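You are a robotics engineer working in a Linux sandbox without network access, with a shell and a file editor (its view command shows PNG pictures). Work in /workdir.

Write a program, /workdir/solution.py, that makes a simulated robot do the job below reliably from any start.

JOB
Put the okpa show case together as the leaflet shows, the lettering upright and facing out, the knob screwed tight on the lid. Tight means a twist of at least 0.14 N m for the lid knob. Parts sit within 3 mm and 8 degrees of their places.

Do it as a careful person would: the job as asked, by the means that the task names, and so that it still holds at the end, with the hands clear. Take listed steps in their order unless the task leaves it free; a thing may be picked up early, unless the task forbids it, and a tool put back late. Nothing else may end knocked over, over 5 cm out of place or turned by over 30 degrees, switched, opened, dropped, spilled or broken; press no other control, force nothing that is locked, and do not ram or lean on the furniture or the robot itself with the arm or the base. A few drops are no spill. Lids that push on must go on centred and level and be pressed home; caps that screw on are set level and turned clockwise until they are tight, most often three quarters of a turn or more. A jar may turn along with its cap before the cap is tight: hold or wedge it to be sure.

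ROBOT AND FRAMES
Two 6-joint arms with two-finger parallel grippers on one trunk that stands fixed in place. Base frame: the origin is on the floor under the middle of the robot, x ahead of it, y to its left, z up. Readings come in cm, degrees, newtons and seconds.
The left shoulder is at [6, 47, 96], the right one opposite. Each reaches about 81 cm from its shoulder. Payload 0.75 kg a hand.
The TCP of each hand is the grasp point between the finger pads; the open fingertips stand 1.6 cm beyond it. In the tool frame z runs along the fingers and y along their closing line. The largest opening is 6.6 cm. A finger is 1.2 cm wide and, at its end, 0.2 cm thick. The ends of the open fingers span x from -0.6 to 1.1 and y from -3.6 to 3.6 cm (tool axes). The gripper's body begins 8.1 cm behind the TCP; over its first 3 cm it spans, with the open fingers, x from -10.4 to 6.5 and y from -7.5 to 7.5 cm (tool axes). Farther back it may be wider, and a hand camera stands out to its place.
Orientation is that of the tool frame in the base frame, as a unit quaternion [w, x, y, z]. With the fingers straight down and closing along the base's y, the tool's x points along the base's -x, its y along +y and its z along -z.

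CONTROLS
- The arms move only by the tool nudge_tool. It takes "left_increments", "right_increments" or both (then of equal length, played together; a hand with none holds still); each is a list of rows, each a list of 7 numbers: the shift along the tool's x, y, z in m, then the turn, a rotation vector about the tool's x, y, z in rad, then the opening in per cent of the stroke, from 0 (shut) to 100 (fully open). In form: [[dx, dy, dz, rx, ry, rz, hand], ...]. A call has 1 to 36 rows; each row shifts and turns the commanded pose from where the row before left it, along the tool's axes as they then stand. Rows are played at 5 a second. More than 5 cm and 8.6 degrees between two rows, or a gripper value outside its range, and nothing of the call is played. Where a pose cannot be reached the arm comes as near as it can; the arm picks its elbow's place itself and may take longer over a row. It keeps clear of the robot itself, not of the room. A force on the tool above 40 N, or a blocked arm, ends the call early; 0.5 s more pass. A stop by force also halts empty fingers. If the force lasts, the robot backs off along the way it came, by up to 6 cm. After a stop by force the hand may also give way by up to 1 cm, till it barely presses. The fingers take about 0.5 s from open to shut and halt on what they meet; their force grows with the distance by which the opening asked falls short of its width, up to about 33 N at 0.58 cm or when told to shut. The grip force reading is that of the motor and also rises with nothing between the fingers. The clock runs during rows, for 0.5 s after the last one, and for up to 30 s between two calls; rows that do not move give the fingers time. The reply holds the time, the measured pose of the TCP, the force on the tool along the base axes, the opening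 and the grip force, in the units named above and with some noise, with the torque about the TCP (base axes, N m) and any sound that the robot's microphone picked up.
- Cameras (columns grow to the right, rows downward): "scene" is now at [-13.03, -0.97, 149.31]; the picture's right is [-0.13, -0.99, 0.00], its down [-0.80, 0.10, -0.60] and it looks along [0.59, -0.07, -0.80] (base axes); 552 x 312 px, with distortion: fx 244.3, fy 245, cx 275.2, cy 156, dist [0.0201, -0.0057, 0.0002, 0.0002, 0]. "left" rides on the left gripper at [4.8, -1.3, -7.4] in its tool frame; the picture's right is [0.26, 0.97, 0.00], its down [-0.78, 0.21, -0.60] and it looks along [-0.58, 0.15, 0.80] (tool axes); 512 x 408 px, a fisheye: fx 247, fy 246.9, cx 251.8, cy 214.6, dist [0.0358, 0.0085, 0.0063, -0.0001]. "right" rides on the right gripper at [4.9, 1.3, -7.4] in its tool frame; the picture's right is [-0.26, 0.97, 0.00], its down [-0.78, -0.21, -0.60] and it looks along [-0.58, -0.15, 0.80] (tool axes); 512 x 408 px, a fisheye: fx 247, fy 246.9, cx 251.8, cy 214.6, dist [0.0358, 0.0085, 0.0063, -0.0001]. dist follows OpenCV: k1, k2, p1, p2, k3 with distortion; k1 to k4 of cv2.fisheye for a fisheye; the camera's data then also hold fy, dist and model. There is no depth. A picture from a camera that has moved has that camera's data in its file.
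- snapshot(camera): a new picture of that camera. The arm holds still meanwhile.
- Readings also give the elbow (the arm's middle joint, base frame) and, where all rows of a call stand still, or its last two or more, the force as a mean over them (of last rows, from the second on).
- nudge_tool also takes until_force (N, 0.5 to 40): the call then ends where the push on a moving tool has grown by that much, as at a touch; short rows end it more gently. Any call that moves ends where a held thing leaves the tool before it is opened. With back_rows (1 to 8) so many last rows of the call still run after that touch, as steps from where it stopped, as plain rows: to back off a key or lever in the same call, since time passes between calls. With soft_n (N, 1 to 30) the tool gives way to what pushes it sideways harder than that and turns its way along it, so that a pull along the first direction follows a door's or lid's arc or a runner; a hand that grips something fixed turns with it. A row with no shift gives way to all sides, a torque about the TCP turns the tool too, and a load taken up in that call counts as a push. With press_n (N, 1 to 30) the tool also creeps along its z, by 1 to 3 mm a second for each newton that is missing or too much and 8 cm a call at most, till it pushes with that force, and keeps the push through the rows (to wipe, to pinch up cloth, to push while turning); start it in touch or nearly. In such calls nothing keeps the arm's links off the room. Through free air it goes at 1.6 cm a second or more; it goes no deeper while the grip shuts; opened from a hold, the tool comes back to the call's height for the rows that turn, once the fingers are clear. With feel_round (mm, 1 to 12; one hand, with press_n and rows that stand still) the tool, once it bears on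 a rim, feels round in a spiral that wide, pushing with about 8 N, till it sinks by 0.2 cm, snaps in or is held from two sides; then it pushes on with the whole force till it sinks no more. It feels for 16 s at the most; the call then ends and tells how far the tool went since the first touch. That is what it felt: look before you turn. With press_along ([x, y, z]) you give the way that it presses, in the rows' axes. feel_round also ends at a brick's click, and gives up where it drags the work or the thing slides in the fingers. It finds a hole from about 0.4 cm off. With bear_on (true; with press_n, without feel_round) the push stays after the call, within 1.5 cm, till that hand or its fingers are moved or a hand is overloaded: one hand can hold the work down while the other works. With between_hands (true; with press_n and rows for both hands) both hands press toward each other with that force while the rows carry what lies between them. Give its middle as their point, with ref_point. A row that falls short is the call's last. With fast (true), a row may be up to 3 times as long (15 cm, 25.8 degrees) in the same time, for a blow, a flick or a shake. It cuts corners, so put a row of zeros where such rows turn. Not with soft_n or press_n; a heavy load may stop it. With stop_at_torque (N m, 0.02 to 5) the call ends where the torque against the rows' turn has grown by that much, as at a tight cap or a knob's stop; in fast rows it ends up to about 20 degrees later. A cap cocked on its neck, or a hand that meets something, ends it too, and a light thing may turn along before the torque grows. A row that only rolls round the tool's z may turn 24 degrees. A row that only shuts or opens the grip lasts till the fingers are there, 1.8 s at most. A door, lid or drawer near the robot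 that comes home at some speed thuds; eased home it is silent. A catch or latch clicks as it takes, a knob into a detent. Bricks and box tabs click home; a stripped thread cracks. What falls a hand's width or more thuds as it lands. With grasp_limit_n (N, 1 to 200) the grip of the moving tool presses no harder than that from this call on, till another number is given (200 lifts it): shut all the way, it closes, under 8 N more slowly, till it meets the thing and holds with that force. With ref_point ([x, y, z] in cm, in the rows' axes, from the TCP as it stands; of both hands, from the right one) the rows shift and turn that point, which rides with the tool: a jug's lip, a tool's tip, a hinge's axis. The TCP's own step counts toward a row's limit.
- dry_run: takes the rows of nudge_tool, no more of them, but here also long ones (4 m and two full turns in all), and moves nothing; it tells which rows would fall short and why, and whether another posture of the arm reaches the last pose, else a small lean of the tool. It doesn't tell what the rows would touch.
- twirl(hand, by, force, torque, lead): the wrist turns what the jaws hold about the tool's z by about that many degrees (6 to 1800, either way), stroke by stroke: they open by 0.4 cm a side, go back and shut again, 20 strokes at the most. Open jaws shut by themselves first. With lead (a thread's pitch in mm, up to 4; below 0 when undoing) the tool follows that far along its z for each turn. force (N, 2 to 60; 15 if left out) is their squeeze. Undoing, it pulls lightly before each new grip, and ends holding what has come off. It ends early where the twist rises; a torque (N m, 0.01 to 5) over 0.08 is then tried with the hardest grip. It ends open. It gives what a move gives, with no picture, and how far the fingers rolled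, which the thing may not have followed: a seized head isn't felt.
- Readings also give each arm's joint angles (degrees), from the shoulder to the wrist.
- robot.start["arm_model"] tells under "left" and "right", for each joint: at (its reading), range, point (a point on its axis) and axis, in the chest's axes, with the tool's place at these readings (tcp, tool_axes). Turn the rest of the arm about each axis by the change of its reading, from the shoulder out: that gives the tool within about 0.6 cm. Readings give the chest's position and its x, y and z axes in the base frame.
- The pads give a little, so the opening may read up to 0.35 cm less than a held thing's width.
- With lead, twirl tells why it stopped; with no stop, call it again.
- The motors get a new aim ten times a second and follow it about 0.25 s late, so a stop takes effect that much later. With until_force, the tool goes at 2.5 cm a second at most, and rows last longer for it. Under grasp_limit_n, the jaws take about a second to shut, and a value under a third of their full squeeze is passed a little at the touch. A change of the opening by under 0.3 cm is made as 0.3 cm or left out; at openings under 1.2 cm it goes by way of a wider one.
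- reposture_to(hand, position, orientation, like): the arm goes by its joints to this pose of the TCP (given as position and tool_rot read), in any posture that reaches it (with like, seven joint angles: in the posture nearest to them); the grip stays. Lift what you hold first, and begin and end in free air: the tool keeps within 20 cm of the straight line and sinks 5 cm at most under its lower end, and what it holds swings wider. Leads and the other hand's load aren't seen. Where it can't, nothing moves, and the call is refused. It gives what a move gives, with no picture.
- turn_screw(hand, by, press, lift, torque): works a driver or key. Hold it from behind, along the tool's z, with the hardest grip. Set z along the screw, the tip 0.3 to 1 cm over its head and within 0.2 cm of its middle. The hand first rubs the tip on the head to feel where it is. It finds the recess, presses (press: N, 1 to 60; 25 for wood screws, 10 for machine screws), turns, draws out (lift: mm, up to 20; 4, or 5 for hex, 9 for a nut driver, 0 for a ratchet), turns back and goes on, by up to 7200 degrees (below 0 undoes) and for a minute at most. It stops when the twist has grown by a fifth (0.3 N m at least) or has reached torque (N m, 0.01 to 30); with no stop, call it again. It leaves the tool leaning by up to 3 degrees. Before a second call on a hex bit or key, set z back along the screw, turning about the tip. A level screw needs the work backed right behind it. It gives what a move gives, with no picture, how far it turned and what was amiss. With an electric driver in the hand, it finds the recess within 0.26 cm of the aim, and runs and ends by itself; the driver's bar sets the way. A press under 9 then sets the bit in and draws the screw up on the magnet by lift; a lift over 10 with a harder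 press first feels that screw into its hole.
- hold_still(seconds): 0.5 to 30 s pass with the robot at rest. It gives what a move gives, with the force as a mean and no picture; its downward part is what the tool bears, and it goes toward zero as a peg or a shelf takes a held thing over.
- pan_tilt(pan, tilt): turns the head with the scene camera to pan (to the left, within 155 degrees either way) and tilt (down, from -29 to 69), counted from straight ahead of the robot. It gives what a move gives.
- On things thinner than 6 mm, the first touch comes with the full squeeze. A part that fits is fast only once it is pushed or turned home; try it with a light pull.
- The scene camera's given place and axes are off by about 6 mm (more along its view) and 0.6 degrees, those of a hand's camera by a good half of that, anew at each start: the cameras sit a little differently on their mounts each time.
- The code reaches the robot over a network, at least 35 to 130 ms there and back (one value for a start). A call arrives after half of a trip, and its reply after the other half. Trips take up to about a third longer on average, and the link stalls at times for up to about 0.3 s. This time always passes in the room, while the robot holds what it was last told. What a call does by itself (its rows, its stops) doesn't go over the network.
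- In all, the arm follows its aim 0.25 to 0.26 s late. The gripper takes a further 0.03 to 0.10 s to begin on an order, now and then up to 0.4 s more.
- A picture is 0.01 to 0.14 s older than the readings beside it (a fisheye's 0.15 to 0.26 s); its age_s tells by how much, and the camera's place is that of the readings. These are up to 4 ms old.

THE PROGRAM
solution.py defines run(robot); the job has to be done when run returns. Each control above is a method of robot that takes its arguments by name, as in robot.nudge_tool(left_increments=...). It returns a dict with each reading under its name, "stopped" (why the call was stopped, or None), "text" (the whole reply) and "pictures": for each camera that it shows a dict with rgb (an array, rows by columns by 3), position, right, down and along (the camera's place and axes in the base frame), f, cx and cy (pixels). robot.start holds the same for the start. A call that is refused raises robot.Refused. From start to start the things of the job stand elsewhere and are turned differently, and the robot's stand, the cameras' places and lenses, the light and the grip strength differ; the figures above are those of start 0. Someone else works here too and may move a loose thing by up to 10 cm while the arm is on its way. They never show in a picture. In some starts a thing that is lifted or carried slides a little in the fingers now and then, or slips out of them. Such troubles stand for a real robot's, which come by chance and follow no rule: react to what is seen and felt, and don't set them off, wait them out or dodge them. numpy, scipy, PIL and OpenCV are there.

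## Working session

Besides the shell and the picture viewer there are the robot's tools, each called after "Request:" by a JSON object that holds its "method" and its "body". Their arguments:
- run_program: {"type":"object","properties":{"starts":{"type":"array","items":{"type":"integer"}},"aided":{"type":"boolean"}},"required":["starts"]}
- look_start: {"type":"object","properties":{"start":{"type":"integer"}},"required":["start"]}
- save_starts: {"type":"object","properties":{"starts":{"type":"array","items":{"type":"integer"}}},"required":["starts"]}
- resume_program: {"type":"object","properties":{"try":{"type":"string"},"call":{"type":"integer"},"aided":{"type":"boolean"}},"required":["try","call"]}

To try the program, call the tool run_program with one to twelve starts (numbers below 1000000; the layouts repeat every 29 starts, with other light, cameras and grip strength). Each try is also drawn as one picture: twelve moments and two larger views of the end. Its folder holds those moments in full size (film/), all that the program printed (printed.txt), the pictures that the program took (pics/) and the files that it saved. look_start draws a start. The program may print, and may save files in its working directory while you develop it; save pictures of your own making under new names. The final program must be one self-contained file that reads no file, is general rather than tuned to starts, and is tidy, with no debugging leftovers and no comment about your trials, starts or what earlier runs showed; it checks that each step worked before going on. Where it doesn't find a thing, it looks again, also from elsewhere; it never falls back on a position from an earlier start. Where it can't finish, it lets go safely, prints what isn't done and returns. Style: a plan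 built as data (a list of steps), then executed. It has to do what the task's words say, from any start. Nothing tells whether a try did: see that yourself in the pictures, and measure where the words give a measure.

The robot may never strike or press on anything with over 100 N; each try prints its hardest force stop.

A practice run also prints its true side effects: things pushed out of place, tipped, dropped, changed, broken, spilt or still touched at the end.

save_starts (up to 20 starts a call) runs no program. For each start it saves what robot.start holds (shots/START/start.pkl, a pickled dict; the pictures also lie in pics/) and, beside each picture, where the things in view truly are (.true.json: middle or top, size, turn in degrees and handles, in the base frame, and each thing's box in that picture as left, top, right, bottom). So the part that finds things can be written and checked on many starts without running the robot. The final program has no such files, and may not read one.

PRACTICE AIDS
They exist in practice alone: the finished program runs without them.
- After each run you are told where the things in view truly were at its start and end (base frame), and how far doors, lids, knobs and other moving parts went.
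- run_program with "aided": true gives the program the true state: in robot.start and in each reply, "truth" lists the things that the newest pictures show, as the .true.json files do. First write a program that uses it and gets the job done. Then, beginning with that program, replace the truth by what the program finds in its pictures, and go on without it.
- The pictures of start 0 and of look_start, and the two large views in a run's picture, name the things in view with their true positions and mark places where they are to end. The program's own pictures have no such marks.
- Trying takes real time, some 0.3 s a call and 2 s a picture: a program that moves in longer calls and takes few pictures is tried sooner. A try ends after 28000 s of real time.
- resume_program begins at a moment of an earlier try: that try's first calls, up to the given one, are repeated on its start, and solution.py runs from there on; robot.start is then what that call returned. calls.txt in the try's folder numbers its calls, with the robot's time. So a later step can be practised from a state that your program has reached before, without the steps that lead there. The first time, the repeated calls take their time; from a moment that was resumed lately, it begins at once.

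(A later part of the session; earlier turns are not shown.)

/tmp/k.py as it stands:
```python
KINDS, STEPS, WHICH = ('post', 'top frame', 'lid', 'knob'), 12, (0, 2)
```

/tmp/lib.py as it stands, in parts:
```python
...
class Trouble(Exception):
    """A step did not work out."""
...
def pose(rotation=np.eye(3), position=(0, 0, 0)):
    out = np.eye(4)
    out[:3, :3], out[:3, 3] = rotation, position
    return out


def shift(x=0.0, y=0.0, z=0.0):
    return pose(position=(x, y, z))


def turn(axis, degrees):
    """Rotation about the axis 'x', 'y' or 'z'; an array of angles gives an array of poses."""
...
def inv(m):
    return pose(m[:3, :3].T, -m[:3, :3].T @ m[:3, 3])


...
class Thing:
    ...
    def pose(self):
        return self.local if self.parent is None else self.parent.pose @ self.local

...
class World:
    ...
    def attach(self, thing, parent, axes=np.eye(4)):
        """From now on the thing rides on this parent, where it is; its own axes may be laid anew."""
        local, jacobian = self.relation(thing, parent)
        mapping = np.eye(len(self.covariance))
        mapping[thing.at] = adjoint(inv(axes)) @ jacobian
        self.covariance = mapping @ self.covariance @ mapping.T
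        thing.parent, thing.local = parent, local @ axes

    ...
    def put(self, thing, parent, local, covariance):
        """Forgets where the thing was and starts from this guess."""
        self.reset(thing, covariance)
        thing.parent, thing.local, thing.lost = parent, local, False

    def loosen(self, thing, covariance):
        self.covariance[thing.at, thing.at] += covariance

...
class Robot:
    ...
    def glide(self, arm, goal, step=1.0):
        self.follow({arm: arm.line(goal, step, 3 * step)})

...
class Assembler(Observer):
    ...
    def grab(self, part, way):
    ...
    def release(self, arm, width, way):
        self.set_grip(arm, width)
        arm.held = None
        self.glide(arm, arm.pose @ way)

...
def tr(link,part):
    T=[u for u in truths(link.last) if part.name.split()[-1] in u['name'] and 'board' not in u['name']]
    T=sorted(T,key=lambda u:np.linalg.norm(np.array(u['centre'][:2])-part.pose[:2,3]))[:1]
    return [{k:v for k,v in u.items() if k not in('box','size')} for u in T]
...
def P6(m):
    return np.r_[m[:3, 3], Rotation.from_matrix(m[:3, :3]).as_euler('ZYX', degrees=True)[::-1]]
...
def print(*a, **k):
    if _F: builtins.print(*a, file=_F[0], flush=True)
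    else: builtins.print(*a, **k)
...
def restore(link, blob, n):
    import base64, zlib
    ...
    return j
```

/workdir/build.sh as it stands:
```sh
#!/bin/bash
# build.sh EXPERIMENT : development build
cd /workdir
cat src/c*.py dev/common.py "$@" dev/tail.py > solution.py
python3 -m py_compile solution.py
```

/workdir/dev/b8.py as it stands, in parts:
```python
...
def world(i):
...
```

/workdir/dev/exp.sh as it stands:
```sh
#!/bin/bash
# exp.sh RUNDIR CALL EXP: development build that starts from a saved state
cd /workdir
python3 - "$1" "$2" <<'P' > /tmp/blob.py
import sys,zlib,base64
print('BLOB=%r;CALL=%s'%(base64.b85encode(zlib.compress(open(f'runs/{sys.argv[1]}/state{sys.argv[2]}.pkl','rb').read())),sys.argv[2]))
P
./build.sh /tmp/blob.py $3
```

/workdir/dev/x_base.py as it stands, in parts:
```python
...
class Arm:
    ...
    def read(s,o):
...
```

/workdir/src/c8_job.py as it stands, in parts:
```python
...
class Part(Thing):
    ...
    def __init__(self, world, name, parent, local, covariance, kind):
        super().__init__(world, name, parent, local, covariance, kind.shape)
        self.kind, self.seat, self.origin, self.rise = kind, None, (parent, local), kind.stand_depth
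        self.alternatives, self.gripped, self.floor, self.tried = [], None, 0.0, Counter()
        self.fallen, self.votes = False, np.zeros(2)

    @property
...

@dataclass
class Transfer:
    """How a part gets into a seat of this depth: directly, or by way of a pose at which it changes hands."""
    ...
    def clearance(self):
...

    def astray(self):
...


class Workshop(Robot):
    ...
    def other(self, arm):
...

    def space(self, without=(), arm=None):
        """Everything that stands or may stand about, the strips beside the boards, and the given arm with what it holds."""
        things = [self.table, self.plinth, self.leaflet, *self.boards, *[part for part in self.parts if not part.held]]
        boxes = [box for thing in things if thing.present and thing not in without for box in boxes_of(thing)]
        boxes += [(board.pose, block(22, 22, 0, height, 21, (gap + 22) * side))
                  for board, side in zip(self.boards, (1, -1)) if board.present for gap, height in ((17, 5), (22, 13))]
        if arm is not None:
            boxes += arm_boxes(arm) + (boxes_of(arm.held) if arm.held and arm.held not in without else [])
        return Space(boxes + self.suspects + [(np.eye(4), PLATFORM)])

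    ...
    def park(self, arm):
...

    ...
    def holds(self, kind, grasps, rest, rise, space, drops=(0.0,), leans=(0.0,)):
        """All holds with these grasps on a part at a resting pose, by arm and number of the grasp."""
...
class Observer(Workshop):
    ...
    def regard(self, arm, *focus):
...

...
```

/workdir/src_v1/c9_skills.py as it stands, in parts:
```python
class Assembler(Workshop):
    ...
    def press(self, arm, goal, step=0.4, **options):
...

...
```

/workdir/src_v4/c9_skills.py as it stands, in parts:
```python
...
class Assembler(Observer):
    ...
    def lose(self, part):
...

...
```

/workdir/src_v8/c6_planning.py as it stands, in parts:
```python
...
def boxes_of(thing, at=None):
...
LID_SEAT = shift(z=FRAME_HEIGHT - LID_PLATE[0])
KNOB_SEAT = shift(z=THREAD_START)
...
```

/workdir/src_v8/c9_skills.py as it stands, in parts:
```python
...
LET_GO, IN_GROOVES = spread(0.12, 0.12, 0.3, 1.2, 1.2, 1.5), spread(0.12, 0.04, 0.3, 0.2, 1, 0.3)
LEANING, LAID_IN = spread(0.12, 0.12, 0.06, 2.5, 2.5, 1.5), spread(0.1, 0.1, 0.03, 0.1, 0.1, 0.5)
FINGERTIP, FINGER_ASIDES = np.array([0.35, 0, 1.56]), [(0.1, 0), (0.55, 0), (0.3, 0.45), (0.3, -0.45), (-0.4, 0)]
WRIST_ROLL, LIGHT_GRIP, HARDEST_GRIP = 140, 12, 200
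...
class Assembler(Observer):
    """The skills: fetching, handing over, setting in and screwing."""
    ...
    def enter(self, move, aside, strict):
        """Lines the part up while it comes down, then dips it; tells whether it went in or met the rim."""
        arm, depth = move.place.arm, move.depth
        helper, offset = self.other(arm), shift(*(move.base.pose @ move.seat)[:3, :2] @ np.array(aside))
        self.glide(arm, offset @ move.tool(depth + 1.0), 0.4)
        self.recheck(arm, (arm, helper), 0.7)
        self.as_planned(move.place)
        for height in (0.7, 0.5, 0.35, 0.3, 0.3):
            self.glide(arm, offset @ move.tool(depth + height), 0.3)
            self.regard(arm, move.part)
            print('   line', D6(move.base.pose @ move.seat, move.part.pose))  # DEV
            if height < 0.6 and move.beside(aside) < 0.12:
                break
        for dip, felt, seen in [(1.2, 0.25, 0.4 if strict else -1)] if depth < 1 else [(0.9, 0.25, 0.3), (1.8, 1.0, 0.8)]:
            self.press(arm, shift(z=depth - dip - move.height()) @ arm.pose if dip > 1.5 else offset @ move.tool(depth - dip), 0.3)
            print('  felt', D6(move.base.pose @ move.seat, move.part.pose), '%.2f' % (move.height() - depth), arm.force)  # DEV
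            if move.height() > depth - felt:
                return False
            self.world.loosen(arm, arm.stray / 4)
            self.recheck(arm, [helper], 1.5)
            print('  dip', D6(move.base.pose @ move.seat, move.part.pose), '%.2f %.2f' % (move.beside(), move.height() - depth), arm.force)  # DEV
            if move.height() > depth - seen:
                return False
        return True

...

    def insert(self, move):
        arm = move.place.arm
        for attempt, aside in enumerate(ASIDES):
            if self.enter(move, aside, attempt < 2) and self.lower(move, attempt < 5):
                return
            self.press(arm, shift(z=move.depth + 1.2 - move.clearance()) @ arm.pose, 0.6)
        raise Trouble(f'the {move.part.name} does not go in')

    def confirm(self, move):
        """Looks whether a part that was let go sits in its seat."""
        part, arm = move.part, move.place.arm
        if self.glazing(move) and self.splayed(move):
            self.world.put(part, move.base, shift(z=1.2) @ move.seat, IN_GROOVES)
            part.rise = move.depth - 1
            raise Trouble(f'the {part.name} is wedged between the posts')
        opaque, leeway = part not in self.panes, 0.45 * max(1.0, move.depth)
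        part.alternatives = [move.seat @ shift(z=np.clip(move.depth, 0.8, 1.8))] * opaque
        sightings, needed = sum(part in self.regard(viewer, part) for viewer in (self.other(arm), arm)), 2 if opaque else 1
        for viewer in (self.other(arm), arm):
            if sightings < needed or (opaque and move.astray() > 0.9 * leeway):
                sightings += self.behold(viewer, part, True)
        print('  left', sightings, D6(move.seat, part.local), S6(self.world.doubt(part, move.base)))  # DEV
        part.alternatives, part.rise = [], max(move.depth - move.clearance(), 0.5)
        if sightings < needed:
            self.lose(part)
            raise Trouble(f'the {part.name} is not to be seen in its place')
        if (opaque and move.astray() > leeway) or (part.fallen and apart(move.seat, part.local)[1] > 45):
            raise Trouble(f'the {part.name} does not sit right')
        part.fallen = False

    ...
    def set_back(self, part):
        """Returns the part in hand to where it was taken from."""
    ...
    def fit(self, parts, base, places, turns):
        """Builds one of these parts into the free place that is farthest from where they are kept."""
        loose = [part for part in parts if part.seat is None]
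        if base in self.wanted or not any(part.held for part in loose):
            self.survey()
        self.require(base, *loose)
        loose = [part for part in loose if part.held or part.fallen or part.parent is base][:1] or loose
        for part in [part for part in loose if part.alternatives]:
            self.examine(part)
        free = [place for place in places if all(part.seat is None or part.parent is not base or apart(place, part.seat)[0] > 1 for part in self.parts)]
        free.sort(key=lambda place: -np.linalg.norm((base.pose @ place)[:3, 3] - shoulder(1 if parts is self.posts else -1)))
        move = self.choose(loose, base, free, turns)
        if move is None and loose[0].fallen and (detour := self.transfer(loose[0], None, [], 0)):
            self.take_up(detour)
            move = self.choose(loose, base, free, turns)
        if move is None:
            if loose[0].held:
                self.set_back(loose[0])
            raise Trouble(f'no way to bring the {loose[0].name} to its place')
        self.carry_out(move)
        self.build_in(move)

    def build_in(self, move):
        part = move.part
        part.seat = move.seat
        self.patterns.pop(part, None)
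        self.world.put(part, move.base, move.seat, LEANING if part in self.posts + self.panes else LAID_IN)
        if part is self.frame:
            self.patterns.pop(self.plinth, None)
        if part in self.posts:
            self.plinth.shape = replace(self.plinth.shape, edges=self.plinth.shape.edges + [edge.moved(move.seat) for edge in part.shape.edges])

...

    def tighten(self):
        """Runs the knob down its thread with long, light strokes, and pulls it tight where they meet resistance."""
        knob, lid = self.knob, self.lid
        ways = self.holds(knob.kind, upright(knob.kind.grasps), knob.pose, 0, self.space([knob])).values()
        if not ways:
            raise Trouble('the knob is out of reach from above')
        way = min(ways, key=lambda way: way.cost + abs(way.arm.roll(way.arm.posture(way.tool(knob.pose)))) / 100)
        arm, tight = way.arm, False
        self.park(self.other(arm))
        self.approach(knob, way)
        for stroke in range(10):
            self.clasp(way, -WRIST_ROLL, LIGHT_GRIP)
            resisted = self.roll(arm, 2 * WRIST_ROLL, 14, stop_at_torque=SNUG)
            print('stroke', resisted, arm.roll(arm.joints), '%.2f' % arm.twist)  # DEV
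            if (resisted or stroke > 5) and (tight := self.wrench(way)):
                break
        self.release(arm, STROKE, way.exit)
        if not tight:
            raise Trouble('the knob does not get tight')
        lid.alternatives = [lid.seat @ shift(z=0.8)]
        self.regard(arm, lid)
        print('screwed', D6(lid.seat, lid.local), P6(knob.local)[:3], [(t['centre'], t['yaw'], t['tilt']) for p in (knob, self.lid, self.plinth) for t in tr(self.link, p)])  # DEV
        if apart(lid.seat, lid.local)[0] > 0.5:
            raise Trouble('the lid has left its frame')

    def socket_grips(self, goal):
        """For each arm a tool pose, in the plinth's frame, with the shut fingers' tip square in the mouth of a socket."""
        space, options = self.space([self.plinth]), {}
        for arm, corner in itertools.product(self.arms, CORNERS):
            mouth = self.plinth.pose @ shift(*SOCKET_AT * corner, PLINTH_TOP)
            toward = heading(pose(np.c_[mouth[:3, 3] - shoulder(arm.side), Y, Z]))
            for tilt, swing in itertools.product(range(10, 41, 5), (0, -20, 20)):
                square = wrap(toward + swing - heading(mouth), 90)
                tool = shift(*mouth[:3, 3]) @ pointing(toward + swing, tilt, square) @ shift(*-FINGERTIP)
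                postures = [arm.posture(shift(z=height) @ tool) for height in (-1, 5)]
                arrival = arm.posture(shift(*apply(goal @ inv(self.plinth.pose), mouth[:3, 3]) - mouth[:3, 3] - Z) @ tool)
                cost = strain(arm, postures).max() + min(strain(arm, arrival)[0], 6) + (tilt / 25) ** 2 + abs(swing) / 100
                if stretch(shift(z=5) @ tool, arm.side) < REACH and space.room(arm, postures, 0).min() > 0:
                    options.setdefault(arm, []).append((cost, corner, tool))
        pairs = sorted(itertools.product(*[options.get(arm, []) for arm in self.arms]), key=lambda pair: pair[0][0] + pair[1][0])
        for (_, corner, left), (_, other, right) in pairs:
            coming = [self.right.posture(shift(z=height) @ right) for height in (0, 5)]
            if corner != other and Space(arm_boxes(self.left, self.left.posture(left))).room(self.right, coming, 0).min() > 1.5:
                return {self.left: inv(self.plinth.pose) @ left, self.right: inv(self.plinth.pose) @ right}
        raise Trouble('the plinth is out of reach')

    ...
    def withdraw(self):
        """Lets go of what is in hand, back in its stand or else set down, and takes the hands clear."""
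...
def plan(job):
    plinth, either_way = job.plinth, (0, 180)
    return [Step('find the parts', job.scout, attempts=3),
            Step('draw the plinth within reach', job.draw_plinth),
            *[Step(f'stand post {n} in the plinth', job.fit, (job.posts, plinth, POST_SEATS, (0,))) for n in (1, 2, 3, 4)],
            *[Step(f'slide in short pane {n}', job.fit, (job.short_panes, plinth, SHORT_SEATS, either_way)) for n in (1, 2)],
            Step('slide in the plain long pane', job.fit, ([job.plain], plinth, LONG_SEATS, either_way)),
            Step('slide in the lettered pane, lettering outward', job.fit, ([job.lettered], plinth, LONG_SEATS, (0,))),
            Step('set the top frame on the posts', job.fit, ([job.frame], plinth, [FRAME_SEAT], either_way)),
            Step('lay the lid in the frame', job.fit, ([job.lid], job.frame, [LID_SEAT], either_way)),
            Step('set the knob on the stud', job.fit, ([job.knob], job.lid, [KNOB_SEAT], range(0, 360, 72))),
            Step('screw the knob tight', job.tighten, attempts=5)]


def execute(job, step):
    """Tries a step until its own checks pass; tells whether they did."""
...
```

```bash
cd /workdir && grep -n "KNOB_SEAT\|LID_SEAT =\|def upright" src/c6_planning.py | head; python3 - <<'EOF'
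def sub(f,a,b):
    s=open(f).read();assert s.count(a)==1,(a,s.count(a));open(f,'w').write(s.replace(a,b))
f='src/c6_planning.py'
sub(f,'''@dataclass
class Hold:''','''def knobbed(lid, knob):
    """The lid's kind once the knob is on its stud: it is then held by the knob."""
    return replace(lid, grasps=[(KNOB_SEAT @ grasp, cost) for grasp, cost in knob.grasps], width=knob.width, opening=knob.opening, shares={})


@dataclass
class Hold:''')
f='src/c8_job.py'
sub(f,'''        things = [self.table, self.plinth, self.leaflet, *self.boards, *[part for part in self.parts if not part.held]]
        boxes = [box for thing in things if thing.present and thing not in without for box in boxes_of(thing)]
''','''        moving = [part for part in self.parts if part.held or part in without]
        things = [self.table, self.plinth, self.leaflet, *self.boards, *[part for part in self.parts if not {part, part.parent} & {*moving}]]
        boxes = [box for thing in things if thing.present and thing not in without for box in boxes_of(thing)]
''')
f='src/c9_skills.py'
sub(f,'''        for dip, felt, seen in [(1.2, 0.25, 0.4 if strict else -1)] if depth < 1 else [(0.9, 0.25, 0.3), (1.8, 1.0, 0.8)]:
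''','''        sunk = 0.22 if move.part is self.knob else 0.4
        for dip, felt, seen in [(1.2, 0.25, sunk if strict else -1)] if depth < 1 else [(0.9, 0.25, 0.3), (1.8, 1.0, 0.8)]:
''')
sub(f,'''    def insert(self, move):
''','''    def watch_lid(self, move):
        """A knob that the thread has caught lifts the lid with it; the hand then holds the lid."""
        arm, lid, level = move.place.arm, self.lid, self.lid.pose[2, 3]
        lid.alternatives = [inv(lid.parent.pose) @ self.knob.pose @ inv(move.seat)]
        self.world.loosen(lid, LET_GO)
        for viewer in (self.other(arm), arm):
            self.regard(viewer)
        lid.alternatives = []
        print('  lid rose %.2f' % (lid.pose[2, 3] - level), tr(self.link, lid))  # DEV
        if lid.pose[2, 3] > level + 0.6:
            self.build_in(move)
            self.world.attach(lid, arm)
            arm.held, lid.gripped, lid.seat = lid, lid.local, None
            raise Trouble('the thread has caught and the lid has come up with the knob')

    def insert(self, move):
''')
sub(f,'''            self.press(arm, shift(z=move.depth + 1.2 - move.clearance()) @ arm.pose, 0.6)
''','''            self.press(arm, shift(z=move.depth + 1.2 - move.clearance()) @ arm.pose, 0.6)
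            if move.base is self.lid:
                self.watch_lid(move)
''')
sub(f,'''        opaque, leeway = part not in self.panes, 0.45 * max(1.0, move.depth)
''','''        opaque, leeway = part not in self.panes, 1.1 if move.base is self.lid else 0.45 * max(1.0, move.depth)
''')
sub(f,'''        loose = [part for part in parts if part.seat is None]
''','''        loose = [part for part in parts if part.seat is None]
        if not loose:
            return
''')
sub(f,'''        part.seat = move.seat
        self.patterns.pop(part, None)
        self.world.put(part, move.base, move.seat, LEANING if part in self.posts + self.panes else LAID_IN)
        if part is self.frame:
            self.patterns.pop(self.plinth, None)
''','''        part.seat, part.fitting = move.seat, move
        self.world.put(part, move.base, move.seat, LEANING if part in self.posts + self.panes else LAID_IN)
        if part is self.frame:
            del self.patterns[self.frame], self.patterns[self.plinth]
        if part is self.knob:
            del self.patterns[self.knob]
            self.lid.kind = knobbed(self.lid.kind, part.kind)
''')
sub(f,'''    def tighten(self):
        """Runs the knob down its thread with long, light strokes, and pulls it tight where they meet resistance."""
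        knob, lid = self.knob, self.lid
        ways''','''    def keep_lid_in(self):
        """Looks whether the lid still lies in its frame; one that has come out is laid in again."""
        lid = self.lid
        if lid.seat is None:
            self.fit([lid], self.frame, [LID_SEAT], (0, 180))
        else:
            lid.seat = None
            self.world.loosen(lid, LET_GO / 4)
            self.confirm(lid.fitting)
            self.build_in(lid.fitting)

    def tighten(self):
        """Runs the knob down its thread with long, light strokes, and pulls it tight where they meet resistance."""
        self.keep_lid_in()
        knob = self.knob
        ways''')
s=open(f).read();a=s.index("        lid.alternatives = [lid.seat @ shift(z=0.8)]");b=s.index("    def socket_grips")
s=s[:a]+'''        self.keep_lid_in()
        print('screwed', P6(knob.local)[:3], [(t['centre'], t['yaw'], t['tilt']) for p in (knob, self.lid, self.plinth) for t in tr(self.link, p)])  # DEV

'''+s[b:]
s=s.replace("job.tighten, attempts=5)","job.tighten)")
open(f,'w').write(s)
sub('src/c8_job.py','''        self.fallen, self.votes = False, np.zeros(2)
''','''        self.fallen, self.votes, self.fitting = False, np.zeros(2), None
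''')
EOF
grep -n "def sharing" -A14 src/c6_planning.py; for r in 034_start100 034_start95 034_start90; do grep -n "DONE" runs/$r/dev.txt | tail -4; done
```

```text
295:LID_SEAT = shift(z=FRAME_HEIGHT - LID_PLATE[0])
296:KNOB_SEAT = shift(z=THREAD_START)
300:def upright(grasps):
268:def sharing(kind, grasp):
269-    """Which of a kind's grasps leave room for a hand with this one, also as either of them backs off."""
270-    if grasp.tobytes() not in kind.shares:
271-        grasps, free = np.array([other for other, _ in kind.grasps]), np.ones(len(kind.grasps), bool)
272-        for own, others in ((grasp, grasps), (grasp, grasps @ PARTING), (grasp @ PARTING, grasps)):
273-            free[free] = Space(gripper_boxes(own, kind.opening)).hand_room(others[free], kind.opening) > 0.8
274-        kind.shares[grasp.tobytes()] = free
275-    return kind.shares[grasp.tobytes()]
276-
277-
278-def meeting(kind, giver, taker, space, may_lean):
279-    """A pose in the air at which one arm can hand a part to the other, or None; leaning, it has both hands pointing down alike."""
280-    options, (way, middle) = [], (giver.grasp + taker.grasp)[:3, 2:].T / 2
281-    leaning = shift(z=9) @ pose(Rotation.align_vectors([-Z], [way + 0.01 * X])[0].as_matrix()) @ shift(*-middle)
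282-    for x, y, yaw in itertools.product((30, 37, 44), (-9, 0, 9), range(0, 360, 20)):
218:DONE 367 set the top frame on the posts cpu 131
237:DONE 397 lay the lid in the frame cpu 142
260:DONE 433 set the knob on the stud cpu 155
291:DONE 501 screw the knob tight cpu 159
224:DONE 378 set the top frame on the posts cpu 158
240:DONE 408 lay the lid in the frame cpu 168
263:DONE 442 set the knob on the stud cpu 179
296:DONE 510 screw the knob tight cpu 183
236:DONE 378 set the top frame on the posts cpu 155
255:DONE 408 lay the lid in the frame cpu 166
288:DONE 455 set the knob on the stud cpu 182
330:DONE 530 screw the knob tight cpu 187
```

```bash
cd /workdir && python3 - <<'EOF'
f='src/c9_skills.py'
s=open(f).read();a=s.index("    def keep_lid_in");b=s.index("    def tighten")
s=s[:a]+'''    def keep_lid_in(self):
        """Lays the lid in again if it has been seen out of its frame, and looks whether it lies there."""
        lid = self.lid
        if lid.parent is not self.frame or lid.fitting.astray() > LEEWAY:
            lid.seat = None
            self.fit([lid], self.frame, [LID_SEAT], (0, 180))
        else:
            self.world.loosen(lid, LET_GO / 4)
            self.confirm(lid.fitting)

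'''+s[b:]
s=s.replace("part not in self.panes, 1.1 if move.base is self.lid else 0.45 * max(1.0, move.depth)","part not in self.panes, LEEWAY * (2.4 if move.base is self.lid else max(1.0, move.depth))")
s=s.replace("FINGERTIP, FINGER_ASIDES =","LEEWAY = 0.45\nFINGERTIP, FINGER_ASIDES =")
open(f,'w').write(s)
EOF
cat > dev/k9.py <<'EOF'
def main(link):
    job = restore(link, BLOB, CALL)
    for p in job.parts: p.fitting = None
    enter = Assembler.enter; count = []
    def fake(self, move, aside, strict):
        ok = enter(self, move, aside, strict)
        if ok and move.part is self.knob and not count: count.append(1); return False
        return ok
    Assembler.enter = fake
    for step in plan(job)[-3:]: execute(job, step)
    job.withdraw()
EOF
dev/exp.sh 034_start100 367 dev/k9.py
```

```text
(no output)
```

Request:
{"method": "resume_program", "body": {"try": "034_start100", "call": 367, "aided": true}}

```text
start 100: the program ran to its end; ended at 924 s after 166 calls; force stops 0; side effects: none; picture: runs/038_start100/film.png
truly, at the start (base frame, cm): show case plinth middle [47.4, 4.2, 75.3], turned 81.0 degrees; corner post middle [54.3, 46.0, 82.6], turned 90.0 degrees; corner post middle [54.4, 40.0, 82.6], turned -90.0 degrees; corner post middle [54.4, 34.0, 82.6], turned -180.0 degrees; corner post middle [54.4, 28.0, 82.6], turned 0.0 degrees; top frame middle [36.4, 35.4, 75.8], turned -90.0 degrees; lettered pane middle [46.7, -30.8, 81.2], turned -96.0 degrees; short pane middle [50.4, -31.2, 81.2], turned -96.0 degrees; short pane middle [54.1, -31.6, 81.2], turned -96.0 degrees; long plain pane middle [57.7, -31.9, 81.2], turned -96.0 degrees; show case lid middle [35.3, -29.7, 76.8], turned -96.0 degrees; lid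 knob middle [36.4, 34.9, 76.1], turned 90.0 degrees; pane board middle [43.1, -30.5, 75.5], turned -96.0 degrees
truly, at the end (base frame, cm): show case plinth middle [33.3, 4.0, 75.3], turned 90.0 degrees; corner post middle [25.4, 15.5, 82.3], turned -91.0 degrees; corner post middle [25.2, -7.5, 82.3], turned -1.0 degrees; top frame middle [33.4, 3.9, 90.2], turned 89.0 degrees; lettered pane middle [25.3, 4.1, 82.9], turned -91.0 degrees; short pane middle [33.2, -7.5, 82.9], turned -1.0 degrees; show case lid middle [33.4, 3.8, 92.3], turned -91.0 degrees; lid knob middle [33.4, 3.8, 94.3], turned -176.0 degrees; post board middle [41.9, 35.4, 75.3], turned -90.0 degrees; pane board middle [43.1, -30.5, 75.5], turned -96.0 degrees
74 set the knob on the st - the thread has caught and the lid has come up with the knob
```

```bash
cd /workdir && sed -n '/DONE.*lay the lid/,$p' runs/038_start100/dev.txt | grep -v "twist\|in hand" | cut -c1-210 | head -70
```

```text
DONE 30 lay the lid in the frame cpu 10
  truth [{'name': 'show case lid', 'centre': [33.3, 4.0, 92.3], 'yaw': -91.0, 'tilt': 0, 'foot_top_z': [90.4, 94.2]}] [34.05  3.74 90.39 -0.03 -0.04 89.29]
   wide 35 l plinth same 0.84 [ 0.28  0.12 -0.   -0.06  0.01  0.92]
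knob          cost 0.4 seat [0. 0.] | l tilt 30 at [0.  0.3 2.2] c0.4 c0.0 d0
   see 39 l lid 0.11 4 False
   wide 41 l top frame same 0.61 [-0.03 -0.17 -0.08  0.15 -0.06 -0.5 ]
   see 41 l lid 0.03 1 False
  at grasp [-0.01  0.06 -0.08  0.04  0.12  0.06] [0.11 0.07 0.08 0.49 0.14 0.86]
   see 46 l lid 0.12 3 False
   line [ 0.19  0.14  0.98  0.   -0.45 -0.06]
   line [-0.1   0.    1.02 -0.22  0.38 -0.58]
  felt [-0.17 -0.3   0.75 -1.12  1.26  0.1 ] 0.05 [-2.  -1.3 10.3]
  lid rose -0.03 [{'name': 'lid knob', 'centre': [33.4, 3.9, 96.9], 'yaw': -176.0, 'tilt': 2, 'foot_top_z': [95.6, 98.1]}]
   line [ 0.02  0.04  1.55 -0.26  0.12 -0.07]
   line [ 0.02 -0.01  1.24 -0.2   0.04 -0.27]
  felt [ 0.02 -0.16  0.07 -0.61  0.31 -0.16] -0.63 [-0.4  0.1  6.5]
   wide 70 r lid same 0.77 [ 0.04 -0.07 -0.    0.04  0.03  0.14]
  dip [ 0.   -0.11  0.03  0.18  1.7  -0.83] 0.11 -0.67 [-0.4  0.1  6.5]
   wide 72 r top frame same 0.69 [-0.01  0.15 -0.01  0.05 -0.02  0.32]
   wide 73 l pane board same 0.93 [-0.39  0.01 -0.09  0.07  0.05 -0.57]
  lid rose 1.55 [{'name': 'show case lid', 'centre': [33.3, 4.1, 93.9], 'yaw': -91.0, 'tilt': 0, 'foot_top_z': [91.9, 95.9]}]
set the knob on the stud: the thread has caught and the lid has come up with the knob
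TROUBLE 74 ['fit', 'carry_out', 'insert', 'watch_lid']
DONE 75 set the knob on the stud cpu 23
  truth [{'name': 'lid knob', 'centre': [33.3, 4.0, 96.4], 'yaw': -176.0, 'tilt': 0, 'foot_top_z': [95.2, 97.6]}] [33.82  3.91 95.15  0.34 -0.19 89.32]
lid           cost 0.0 seat [0. 0.] | l tilt 30 at [0.  0.2 5.4] c0.0 c0.0 d0
   see 79 l pane board 0.86 19 False
   line [ 0.    0.06  1.16  0.01 -0.    0.01]
   line [ 0.06 -0.08  1.24  0.08  0.13  0.13]
  felt [-0.11 -0.21 -0.02 -0.7   0.32  0.11] -0.58 [ 0.4 -0.2  5.3]
  dip [ 0.04 -0.01 -0.07 -0.38  0.32 -0.29] 0.08 -0.68 [ 0.4 -0.2  5.3]
  down -0.7 [-0.13 -0.15 -0.08 -0.39  0.39 -0.07] [-2.8  5.7  3. ]
   wide 95 l lid same 0.83 [-0.17  0.21 -0.02 -0.76 -0.27 -0.08]
  left 2 [ 0.06 -0.01 -0.11  0.65  0.29  0.39] [0.17 0.21 0.06 0.19 0.21 0.44]
  at grasp [-0.02  0.01 -0.02  0.07  0.05  0.06] [0.06 0.03 0.07 0.16 0.21 0.51]
  clasp 3.23 [-0.01 -0.04  3.24] [([33.3, 3.8, 94.7], -175.0, 0), ([33.3, 3.8, 92.3], -90.0, 0), ([33.3, 4.0, 75.3], 90.0, 0)]
stroke None 139.5 0.10
   wide 112 l top frame same 1.00 [-0.01  0.14  0.   -0.03  0.01  0.11]
  clasp 3.23 [-0.02 -0.06  3.14] [([33.3, 3.9, 94.7], -92.0, 0), ([33.3, 3.9, 92.3], -90.0, 0), ([33.3, 4.0, 75.3], 90.0, 0)]
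stroke None 139.6 0.04
   wide 119 l top frame same 1.00 [-0.    0.14  0.01 -0.16 -0.02 -0.1 ]
  clasp 3.33 [ 0.01 -0.09  2.98] [([33.4, 3.8, 94.6], -12.0, 0), ([33.4, 3.8, 92.3], -90.0, 0), ([33.3, 4.0, 75.3], 90.0, 0)]
stroke None 139.8 0.09
   wide 125 l top frame same 1.00 [-0.    0.15 -0.   -0.11 -0.06 -0.01]
  clasp 3.33 [ 0.03 -0.11  2.91] [([33.5, 3.7, 94.5], 69.0, 0), ([33.5, 3.7, 92.3], -90.0, 0), ([33.3, 4.0, 75.3], 90.0, 0)]
stroke None 139.0 0.08
   wide 132 l top frame same 1.00 [-0.07  0.16  0.02 -0.08 -0.07 -0.04]
  clasp 3.2 [ 0.02 -0.13  2.83] [([33.5, 3.8, 94.4], 151.0, 0), ([33.5, 3.8, 94.4], 151.0, 0), ([33.3, 4.0, 75.3], 90.0, 0)]
stroke None 139.5 0.09
   wide 138 l top frame same 1.00 [ 0.    0.17  0.   -0.06 -0.01  0.02]
  clasp 3.27 [ 0.03 -0.14  2.8 ] [([33.5, 3.8, 94.3], -126.0, 0), ([33.5, 3.8, 92.3], -90.0, 0), ([33.3, 4.0, 75.3], 90.0, 0)]
  !! 142 nudge_tool stopped in row 4 (left hand): the torque grew by the amount asked; the commanded pose is now the measured one ['stopped in row 4 (left hand): the torque grew by the amount asked; the command
stroke stopped in row 4 (left hand): the torque grew by the amount asked; the commanded pose is now the measured one -106.3 -0.08
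   wide 145 l top frame same 1.00 [-0.07  0.19  0.01  0.   -0.16  0.06]
  clasp 3.17 [-0.   -0.13  2.86] [([33.5, 3.7, 94.3], -163.0, 0), ([33.5, 3.7, 92.3], -91.0, 0), ([33.3, 4.0, 75.3], 90.0, 0)]
   see 161 l pane board 0.76 16 False
  left 2 [-0.04 -0.04 -0.05  0.07  0.13 -0.19] [0.01 0.01 0.02 0.17 0.12 0.11]
screwed [-0.03 -0.13  2.85] [([33.4, 3.8, 94.3], -176.0, 0), ([33.4, 3.8, 92.3], -91.0, 0), ([33.3, 4.0, 75.3], 90.0, 0)]
DONE 163 screw the knob tight cpu 32
```

```bash
cd /workdir && cat > dev/k10.py <<'EOF'
def displace(job, part, dx, dy, yaw):
    lid = job.lid
    grasps = part.kind.grasps
    way = min(job.holds(part.kind, grasps, part.pose, 2, job.space([part])).values(), key=lambda w: w.cost)
    arm = way.arm; parent, local = part.parent, part.local
    job.grab(part, way)
    c = lid.pose[:3, 3].copy()
    job.glide(arm, shift(z=1.8) @ arm.pose, .5)
    job.glide(arm, shift(dx, dy) @ shift(*c) @ turn('z', yaw) @ shift(*-c) @ arm.pose, .5)
    job.press(arm, shift(z=-1.2) @ arm.pose)
    job.world.put(part, parent, local, LAID_IN)
    job.release(arm, 6, way.exit)
    job.park(arm)
def main(link):
    job = restore(link, BLOB, CALL)
    for p in job.parts: p.fitting = None
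    steps = plan(job)[-3:]
    execute(job, steps[0])
    if MODE == 0: displace(job, job.lid, 1.5, -2.5, 7)
    execute(job, steps[1])
    if MODE == 1: displace(job, job.knob, -1.2, 2.5, -8)
    if MODE == 2: displace(job, job.knob, 0.6, 0.0, 0)
    execute(job, steps[2])
    job.withdraw()
EOF
(echo MODE=0; cat dev/k10.py) > /tmp/k.py; dev/exp.sh 034_start100 367 /tmp/k.py
```

```text
(no output)
```

Request:
{"method": "resume_program", "body": {"try": "034_start100", "call": 367, "aided": true}}

```text
start 100: the program ran to its end; ended at 1185 s after 228 calls; force stops 0; side effects: case knob on the floor; picture: runs/039_start100/film.png
truly, at the start (base frame, cm): show case plinth middle [47.4, 4.2, 75.3], turned 81.0 degrees; corner post middle [54.3, 46.0, 82.6], turned 90.0 degrees; corner post middle [54.4, 40.0, 82.6], turned -90.0 degrees; corner post middle [54.4, 34.0, 82.6], turned -180.0 degrees; corner post middle [54.4, 28.0, 82.6], turned 0.0 degrees; top frame middle [36.4, 35.4, 75.8], turned -90.0 degrees; lettered pane middle [46.7, -30.8, 81.2], turned -96.0 degrees; short pane middle [50.4, -31.2, 81.2], turned -96.0 degrees; short pane middle [54.1, -31.6, 81.2], turned -96.0 degrees; long plain pane middle [57.7, -31.9, 81.2], turned -96.0 degrees; show case lid middle [35.3, -29.7, 76.8], turned -96.0 degrees; lid knob middle [36.4, 34.9, 76.1], turned 90.0 degrees; pane board middle [43.1, -30.5, 75.5], turned -96.0 degrees
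truly, at the end (base frame, cm): show case plinth middle [33.3, 4.0, 75.3], turned 90.0 degrees; corner post middle [25.3, 15.6, 82.4], turned -91.0 degrees; corner post middle [41.4, 15.4, 82.3], turned 180.0 degrees; corner post middle [25.2, -7.5, 82.3], turned -1.0 degrees; top frame middle [33.3, 4.0, 90.2], turned 89.0 degrees; lettered pane middle [25.2, 4.0, 82.9], turned -90.0 degrees; short pane middle [33.4, 15.5, 82.9], turned 0.0 degrees; short pane middle [33.2, -7.5, 82.9], turned 0.0 degrees; long plain pane middle [41.3, 3.9, 82.9], turned -90.0 degrees; show case lid middle [35.1, 0.9, 93.0], turned -84.0 degrees; post board middle [41.9, 35.4, 75.3], turned -90.0 degrees; pane board middle [43.1, -30.5, 75.5], turned -96.0 degrees
63 set the knob on the st - the lid is not where it was
87 set the knob on the st - no way to bring the knob to its place
106 set the knob on the st - the lid is not where it was
117 set the knob on the st - the lid is not where it was
128 set the knob on the st - the lid is not where it was
139 set the knob on the st - the lid is not where it was
150 set the knob on the st - the lid is not where it was
161 set the knob on the st - the lid is not where it was
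172 set the knob on the st - the lid is not where it was
177 screw the knob tight - the lid is not where it was
183 screw the knob tight - the lid is not where it was
189 screw the knob tight - the lid is not where it was
195 screw the knob tight - the lid is not where it was
201 screw the knob tight - the lid is not where it was
207 screw the knob tight - the lid is not where it was
213 screw the knob tight - the lid is not where it was
219 screw the knob tight - the lid is not where it was
225 screw the knob tight - the lid is not where it was
```

```bash
cd /workdir && (echo MODE=1; cat dev/k10.py) > /tmp/k.py; dev/exp.sh 034_start100 367 /tmp/k.py
```

```text
(no output)
```

Request:
{"method": "resume_program", "body": {"try": "034_start100", "call": 367, "aided": true}}

```text
start 100: the program ran to its end; ended at 980 s after 194 calls; force stops 0; side effects: none; picture: runs/040_start100/film.png
truly, at the start (base frame, cm): show case plinth middle [47.4, 4.2, 75.3], turned 81.0 degrees; corner post middle [54.3, 46.0, 82.6], turned 90.0 degrees; corner post middle [54.4, 40.0, 82.6], turned -90.0 degrees; corner post middle [54.4, 34.0, 82.6], turned -180.0 degrees; corner post middle [54.4, 28.0, 82.6], turned 0.0 degrees; top frame middle [36.4, 35.4, 75.8], turned -90.0 degrees; lettered pane middle [46.7, -30.8, 81.2], turned -96.0 degrees; short pane middle [50.4, -31.2, 81.2], turned -96.0 degrees; short pane middle [54.1, -31.6, 81.2], turned -96.0 degrees; long plain pane middle [57.7, -31.9, 81.2], turned -96.0 degrees; show case lid middle [35.3, -29.7, 76.8], turned -96.0 degrees; lid knob middle [36.4, 34.9, 76.1], turned 90.0 degrees; pane board middle [43.1, -30.5, 75.5], turned -96.0 degrees
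truly, at the end (base frame, cm): show case plinth middle [33.3, 4.0, 75.3], turned 90.0 degrees; corner post middle [25.4, 15.6, 82.3], turned -91.0 degrees; corner post middle [25.2, -7.5, 82.3], turned -1.0 degrees; top frame middle [33.4, 3.9, 90.2], turned 89.0 degrees; lettered pane middle [25.3, 4.1, 82.9], turned -91.0 degrees; short pane middle [33.2, -7.5, 82.9], turned -1.0 degrees; show case lid middle [33.3, 3.8, 92.3], turned 89.0 degrees; lid knob middle [33.3, 3.8, 94.3], turned 79.0 degrees; post board middle [41.9, 35.4, 75.3], turned -90.0 degrees; pane board middle [43.1, -30.5, 75.5], turned -96.0 degrees
88 screw the knob tight - the lid is not to be seen in its place
```

```bash
cd /workdir && (echo MODE=2; cat dev/k10.py) > /tmp/k.py; dev/exp.sh 034_start100 367 /tmp/k.py
```

```text
(no output)
```

Request:
{"method": "resume_program", "body": {"try": "034_start100", "call": 367, "aided": true}}

```text
start 100: the program ran to its end; ended at 1014 s after 214 calls; force stops 0; side effects: none; picture: runs/041_start100/film.png
truly, at the start (base frame, cm): show case plinth middle [47.4, 4.2, 75.3], turned 81.0 degrees; corner post middle [54.3, 46.0, 82.6], turned 90.0 degrees; corner post middle [54.4, 40.0, 82.6], turned -90.0 degrees; corner post middle [54.4, 34.0, 82.6], turned -180.0 degrees; corner post middle [54.4, 28.0, 82.6], turned 0.0 degrees; top frame middle [36.4, 35.4, 75.8], turned -90.0 degrees; lettered pane middle [46.7, -30.8, 81.2], turned -96.0 degrees; short pane middle [50.4, -31.2, 81.2], turned -96.0 degrees; short pane middle [54.1, -31.6, 81.2], turned -96.0 degrees; long plain pane middle [57.7, -31.9, 81.2], turned -96.0 degrees; show case lid middle [35.3, -29.7, 76.8], turned -96.0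 degrees; lid knob middle [36.4, 34.9, 76.1], turned 90.0 degrees; pane board middle [43.1, -30.5, 75.5], turned -96.0 degrees
truly, at the end (base frame, cm): show case plinth middle [33.3, 4.0, 75.3], turned 89.0 degrees; corner post middle [25.4, 15.6, 82.3], turned -91.0 degrees; corner post middle [25.2, -7.5, 82.3], turned -1.0 degrees; top frame middle [33.4, 4.0, 90.2], turned 89.0 degrees; lettered pane middle [25.3, 4.1, 82.9], turned -91.0 degrees; short pane middle [33.2, -7.5, 82.9], turned 0.0 degrees; show case lid middle [33.4, 3.9, 92.3], turned 89.0 degrees; lid knob middle [33.4, 3.9, 94.3], turned 65.0 degrees; post board middle [41.9, 35.4, 75.3], turned -90.0 degrees; pane board middle [43.1, -30.5, 75.5], turned -96.0 degrees
51 set the knob on the st - the arm stopped on its way: stopped in row 11 (left hand): the held th
104 screw the knob tight - the lid does not sit right
```

```bash
cd /workdir && sed -n '/DONE.*lay the lid/,/TROUBLE 117/p' runs/039_start100/dev.txt | grep -v "twist\|in hand" | cut -c1-190 | head -90
```

```text
DONE 30 lay the lid in the frame cpu 8
  truth [{'name': 'show case lid', 'centre': [33.3, 4.0, 92.3], 'yaw': -90.0, 'tilt': 0, 'foot_top_z': [90.4, 94.2]}] [34.06  3.65 90.38 -0.03  0.03 89.09]
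  at grasp [-0.11 -0.05  0.1   0.19 -0.21 -0.16] [0.16 0.07 0.06 0.13 0.1  0.35]
   wide 44 s plinth same 0.85 [ 0.3   0.16  0.   -0.    0.    0.73]
   see 44 s lid 0.08 6 False
   wide 46 l lid same 0.70 [-0.55 -0.36  0.96 -0.09  0.78  0.33]
   wide 46 l top frame same 1.00 [ 0.33  0.19 -0.99  0.32 -0.94 -1.2 ]
knob          cost 0.4 seat [0. 0.] | l tilt 30 at [0.  0.3 2.2] c0.4 c0.0 d0
   see 50 l lid 0.06 2 False
   see 52 l lid 0.03 1 False
  at grasp [ 0.03 -0.1   0.14  0.31 -0.19 -0.1 ] [0.11 0.06 0.08 0.51 0.14 0.9 ]
   see 56 l lid 0.09 2 False
   see 59 l lid 0.15 24 False
   see 60 r lid 0.16 29 False
   see 62 l lid 0.14 20 False
   see 63 r lid 0.38 49 False
set the knob on the stud: the lid is not where it was
TROUBLE 63 ['fit', 'carry_out', 'bring', 'miss']
  locate lid [(array([53.2, -1.3,  0. ,  0. ,  0. , 93.3]), '0.85')]
   see 67 s lid 0.44 18 False
knob          cost 0.5 seat [37.2 34.8] | l tilt 30 at [-0.   0.3  2.1] c0.0 c0.5 d0
   line [ 0.12 -0.11  1.17 -0.27 -0.18 -0.02]
   line [ 0.03  0.    0.95 -0.07 -0.    0.27]
  felt [ 0.48 -0.19 -0.06 -0.85 -0.62 -0.14] -0.56 [-7.9  4.3 22.7]
  dip [ 0.48 -0.19 -0.06 -0.85 -0.62 -0.15] 0.48 -0.56 [-7.9  4.3 22.7]
  down -0.7 [ 0.47 -0.2  -0.05 -0.77 -0.61  0.19] [-1.1  1.5 19.6]
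   wide 84 r plinth same 0.93 [ 0.09  0.22 -0.12  0.23  0.04  0.33]
   wide 87 r top frame same 0.65 [-0.07 -0.23  0.26 -0.28  0.07  0.09]
   see 87 r lid 0.08 2 False
  left 2 [ 0.2  -0.02  0.01  0.27  0.31 -0.06] [0.09 0.09 0.03 0.92 0.64 1.15]
set the knob on the stud: no way to bring the knob to its place
TROUBLE 87 ['fit']
   see 91 s lid 0.37 14 False
knob          cost 1.5 seat [0. 0.] | l tilt 40 at [0.1 0.3 2.2] c0.4 c1.0 d0
  at grasp [ 0.06  0.06 -0.    0.19  0.12  0.05] [0.11 0.07 0.09 0.77 0.48 0.8 ]
   see 102 l lid 0.12 15 False
   wide 103 r plinth same 0.86 [-0.24 -0.06  0.09 -0.13 -0.12 -0.02]
   see 103 r lid 0.28 46 False
   see 103 r top frame 0.17 7 False
   see 105 l lid 0.13 16 False
   see 106 r lid 0.09 17 False
set the knob on the stud: the lid is not where it was
TROUBLE 106 ['fit', 'carry_out', 'bring', 'miss']
  locate lid [(array([52.7,  4.5,  0. ,  0. ,  0. , 91.2]), '0.83')]
   see 110 s lid 0.33 14 False
knob          cost 0.1 seat [0. 0.] | l tilt 39 at [0.1 0.3 2.1] c0.0 c0.1 d0
   see 113 l lid 0.19 23 False
   wide 114 r plinth same 0.67 [-0.19 -0.09  0.05 -0.45  0.08  0.18]
   see 114 r lid 0.30 57 False
   see 116 l lid 0.18 22 False
   see 117 r lid 0.10 16 False
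set the knob on the stud: the lid is not where it was
TROUBLE 117 ['fit', 'carry_out', 'bring', 'miss']
```

```bash
cd /workdir && python3 - <<'EOF'
def sub(f,a,b):
    s=open(f).read();assert s.count(a)==1,(a,s.count(a));open(f,'w').write(s.replace(a,b))
f='src/c9_skills.py'
sub(f,'''    def tighten(self):
''','''    def set_knob(self):
        """If the lid has been missed, the knob is set back till the lid lies in its frame again."""
        lid, knob = self.lid, self.knob
        if lid in self.wanted and lid.parent is self.frame:
            self.wanted.discard(lid)
            self.lose(lid)
        if knob.seat is None and lid.parent is not self.frame:
            if knob.held:
                self.set_back(knob)
            self.keep_lid_in()
        self.fit([knob], lid, [KNOB_SEAT], range(0, 360, 72))

    def tighten(self):
''')
sub(f,"job.fit, ([job.knob], job.lid, [KNOB_SEAT], range(0, 360, 72))),","job.set_knob),")
sub(f,'''        if lid.parent is not self.frame or lid.fitting.astray() > LEEWAY:
''','''        if lid.seat is None or lid.parent is not self.frame or lid.fitting.astray() > LEEWAY:
''')
sub(f,"if knob.seat is None and lid.parent is not self.frame:","if knob.seat is None and (lid.seat is None or lid.parent is not self.frame):")
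EOF
(echo MODE=0; cat dev/k10.py) > /tmp/k.py; dev/exp.sh 034_start100 367 /tmp/k.py
```

```text
(no output)
```

Request:
{"method": "resume_program", "body": {"try": "034_start100", "call": 367, "aided": true}}

```text
start 100: the program ran to its end; ended at 1062 s after 241 calls; force stops 0; side effects: none; picture: runs/042_start100/film.png
truly, at the start (base frame, cm): show case plinth middle [47.4, 4.2, 75.3], turned 81.0 degrees; corner post middle [54.3, 46.0, 82.6], turned 90.0 degrees; corner post middle [54.4, 40.0, 82.6], turned -90.0 degrees; corner post middle [54.4, 34.0, 82.6], turned -180.0 degrees; corner post middle [54.4, 28.0, 82.6], turned 0.0 degrees; top frame middle [36.4, 35.4, 75.8], turned -90.0 degrees; lettered pane middle [46.7, -30.8, 81.2], turned -96.0 degrees; short pane middle [50.4, -31.2, 81.2], turned -96.0 degrees; short pane middle [54.1, -31.6, 81.2], turned -96.0 degrees; long plain pane middle [57.7, -31.9, 81.2], turned -96.0 degrees; show case lid middle [35.3, -29.7, 76.8], turned -96.0 degrees; lid knob middle [36.4, 34.9, 76.1], turned 90.0 degrees; pane board middle [43.1, -30.5, 75.5], turned -96.0 degrees
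truly, at the end (base frame, cm): show case plinth middle [33.3, 4.0, 75.3], turned 90.0 degrees; corner post middle [25.4, 15.6, 82.3], turned -91.0 degrees; corner post middle [25.2, -7.5, 82.3], turned 0.0 degrees; top frame middle [33.4, 3.9, 90.2], turned 89.0 degrees; lettered pane middle [25.3, 4.1, 82.9], turned -91.0 degrees; short pane middle [33.2, -7.5, 82.9], turned -1.0 degrees; show case lid middle [33.3, 4.0, 92.3], turned 89.0 degrees; lid knob middle [33.3, 4.0, 94.3], turned 142.0 degrees; post board middle [41.9, 35.4, 75.3], turned -90.0 degrees; pane board middle [43.1, -30.5, 75.5], turned -96.0 degrees
66 set the knob on the st - the lid is not where it was
```

```bash
cd /workdir && rm -rf src_v9 && cp -r src src_v9 && ./build.sh && df -h /workdir | tail -1
```

```text
/dev/vda        252G   29G   53G  36% /
```

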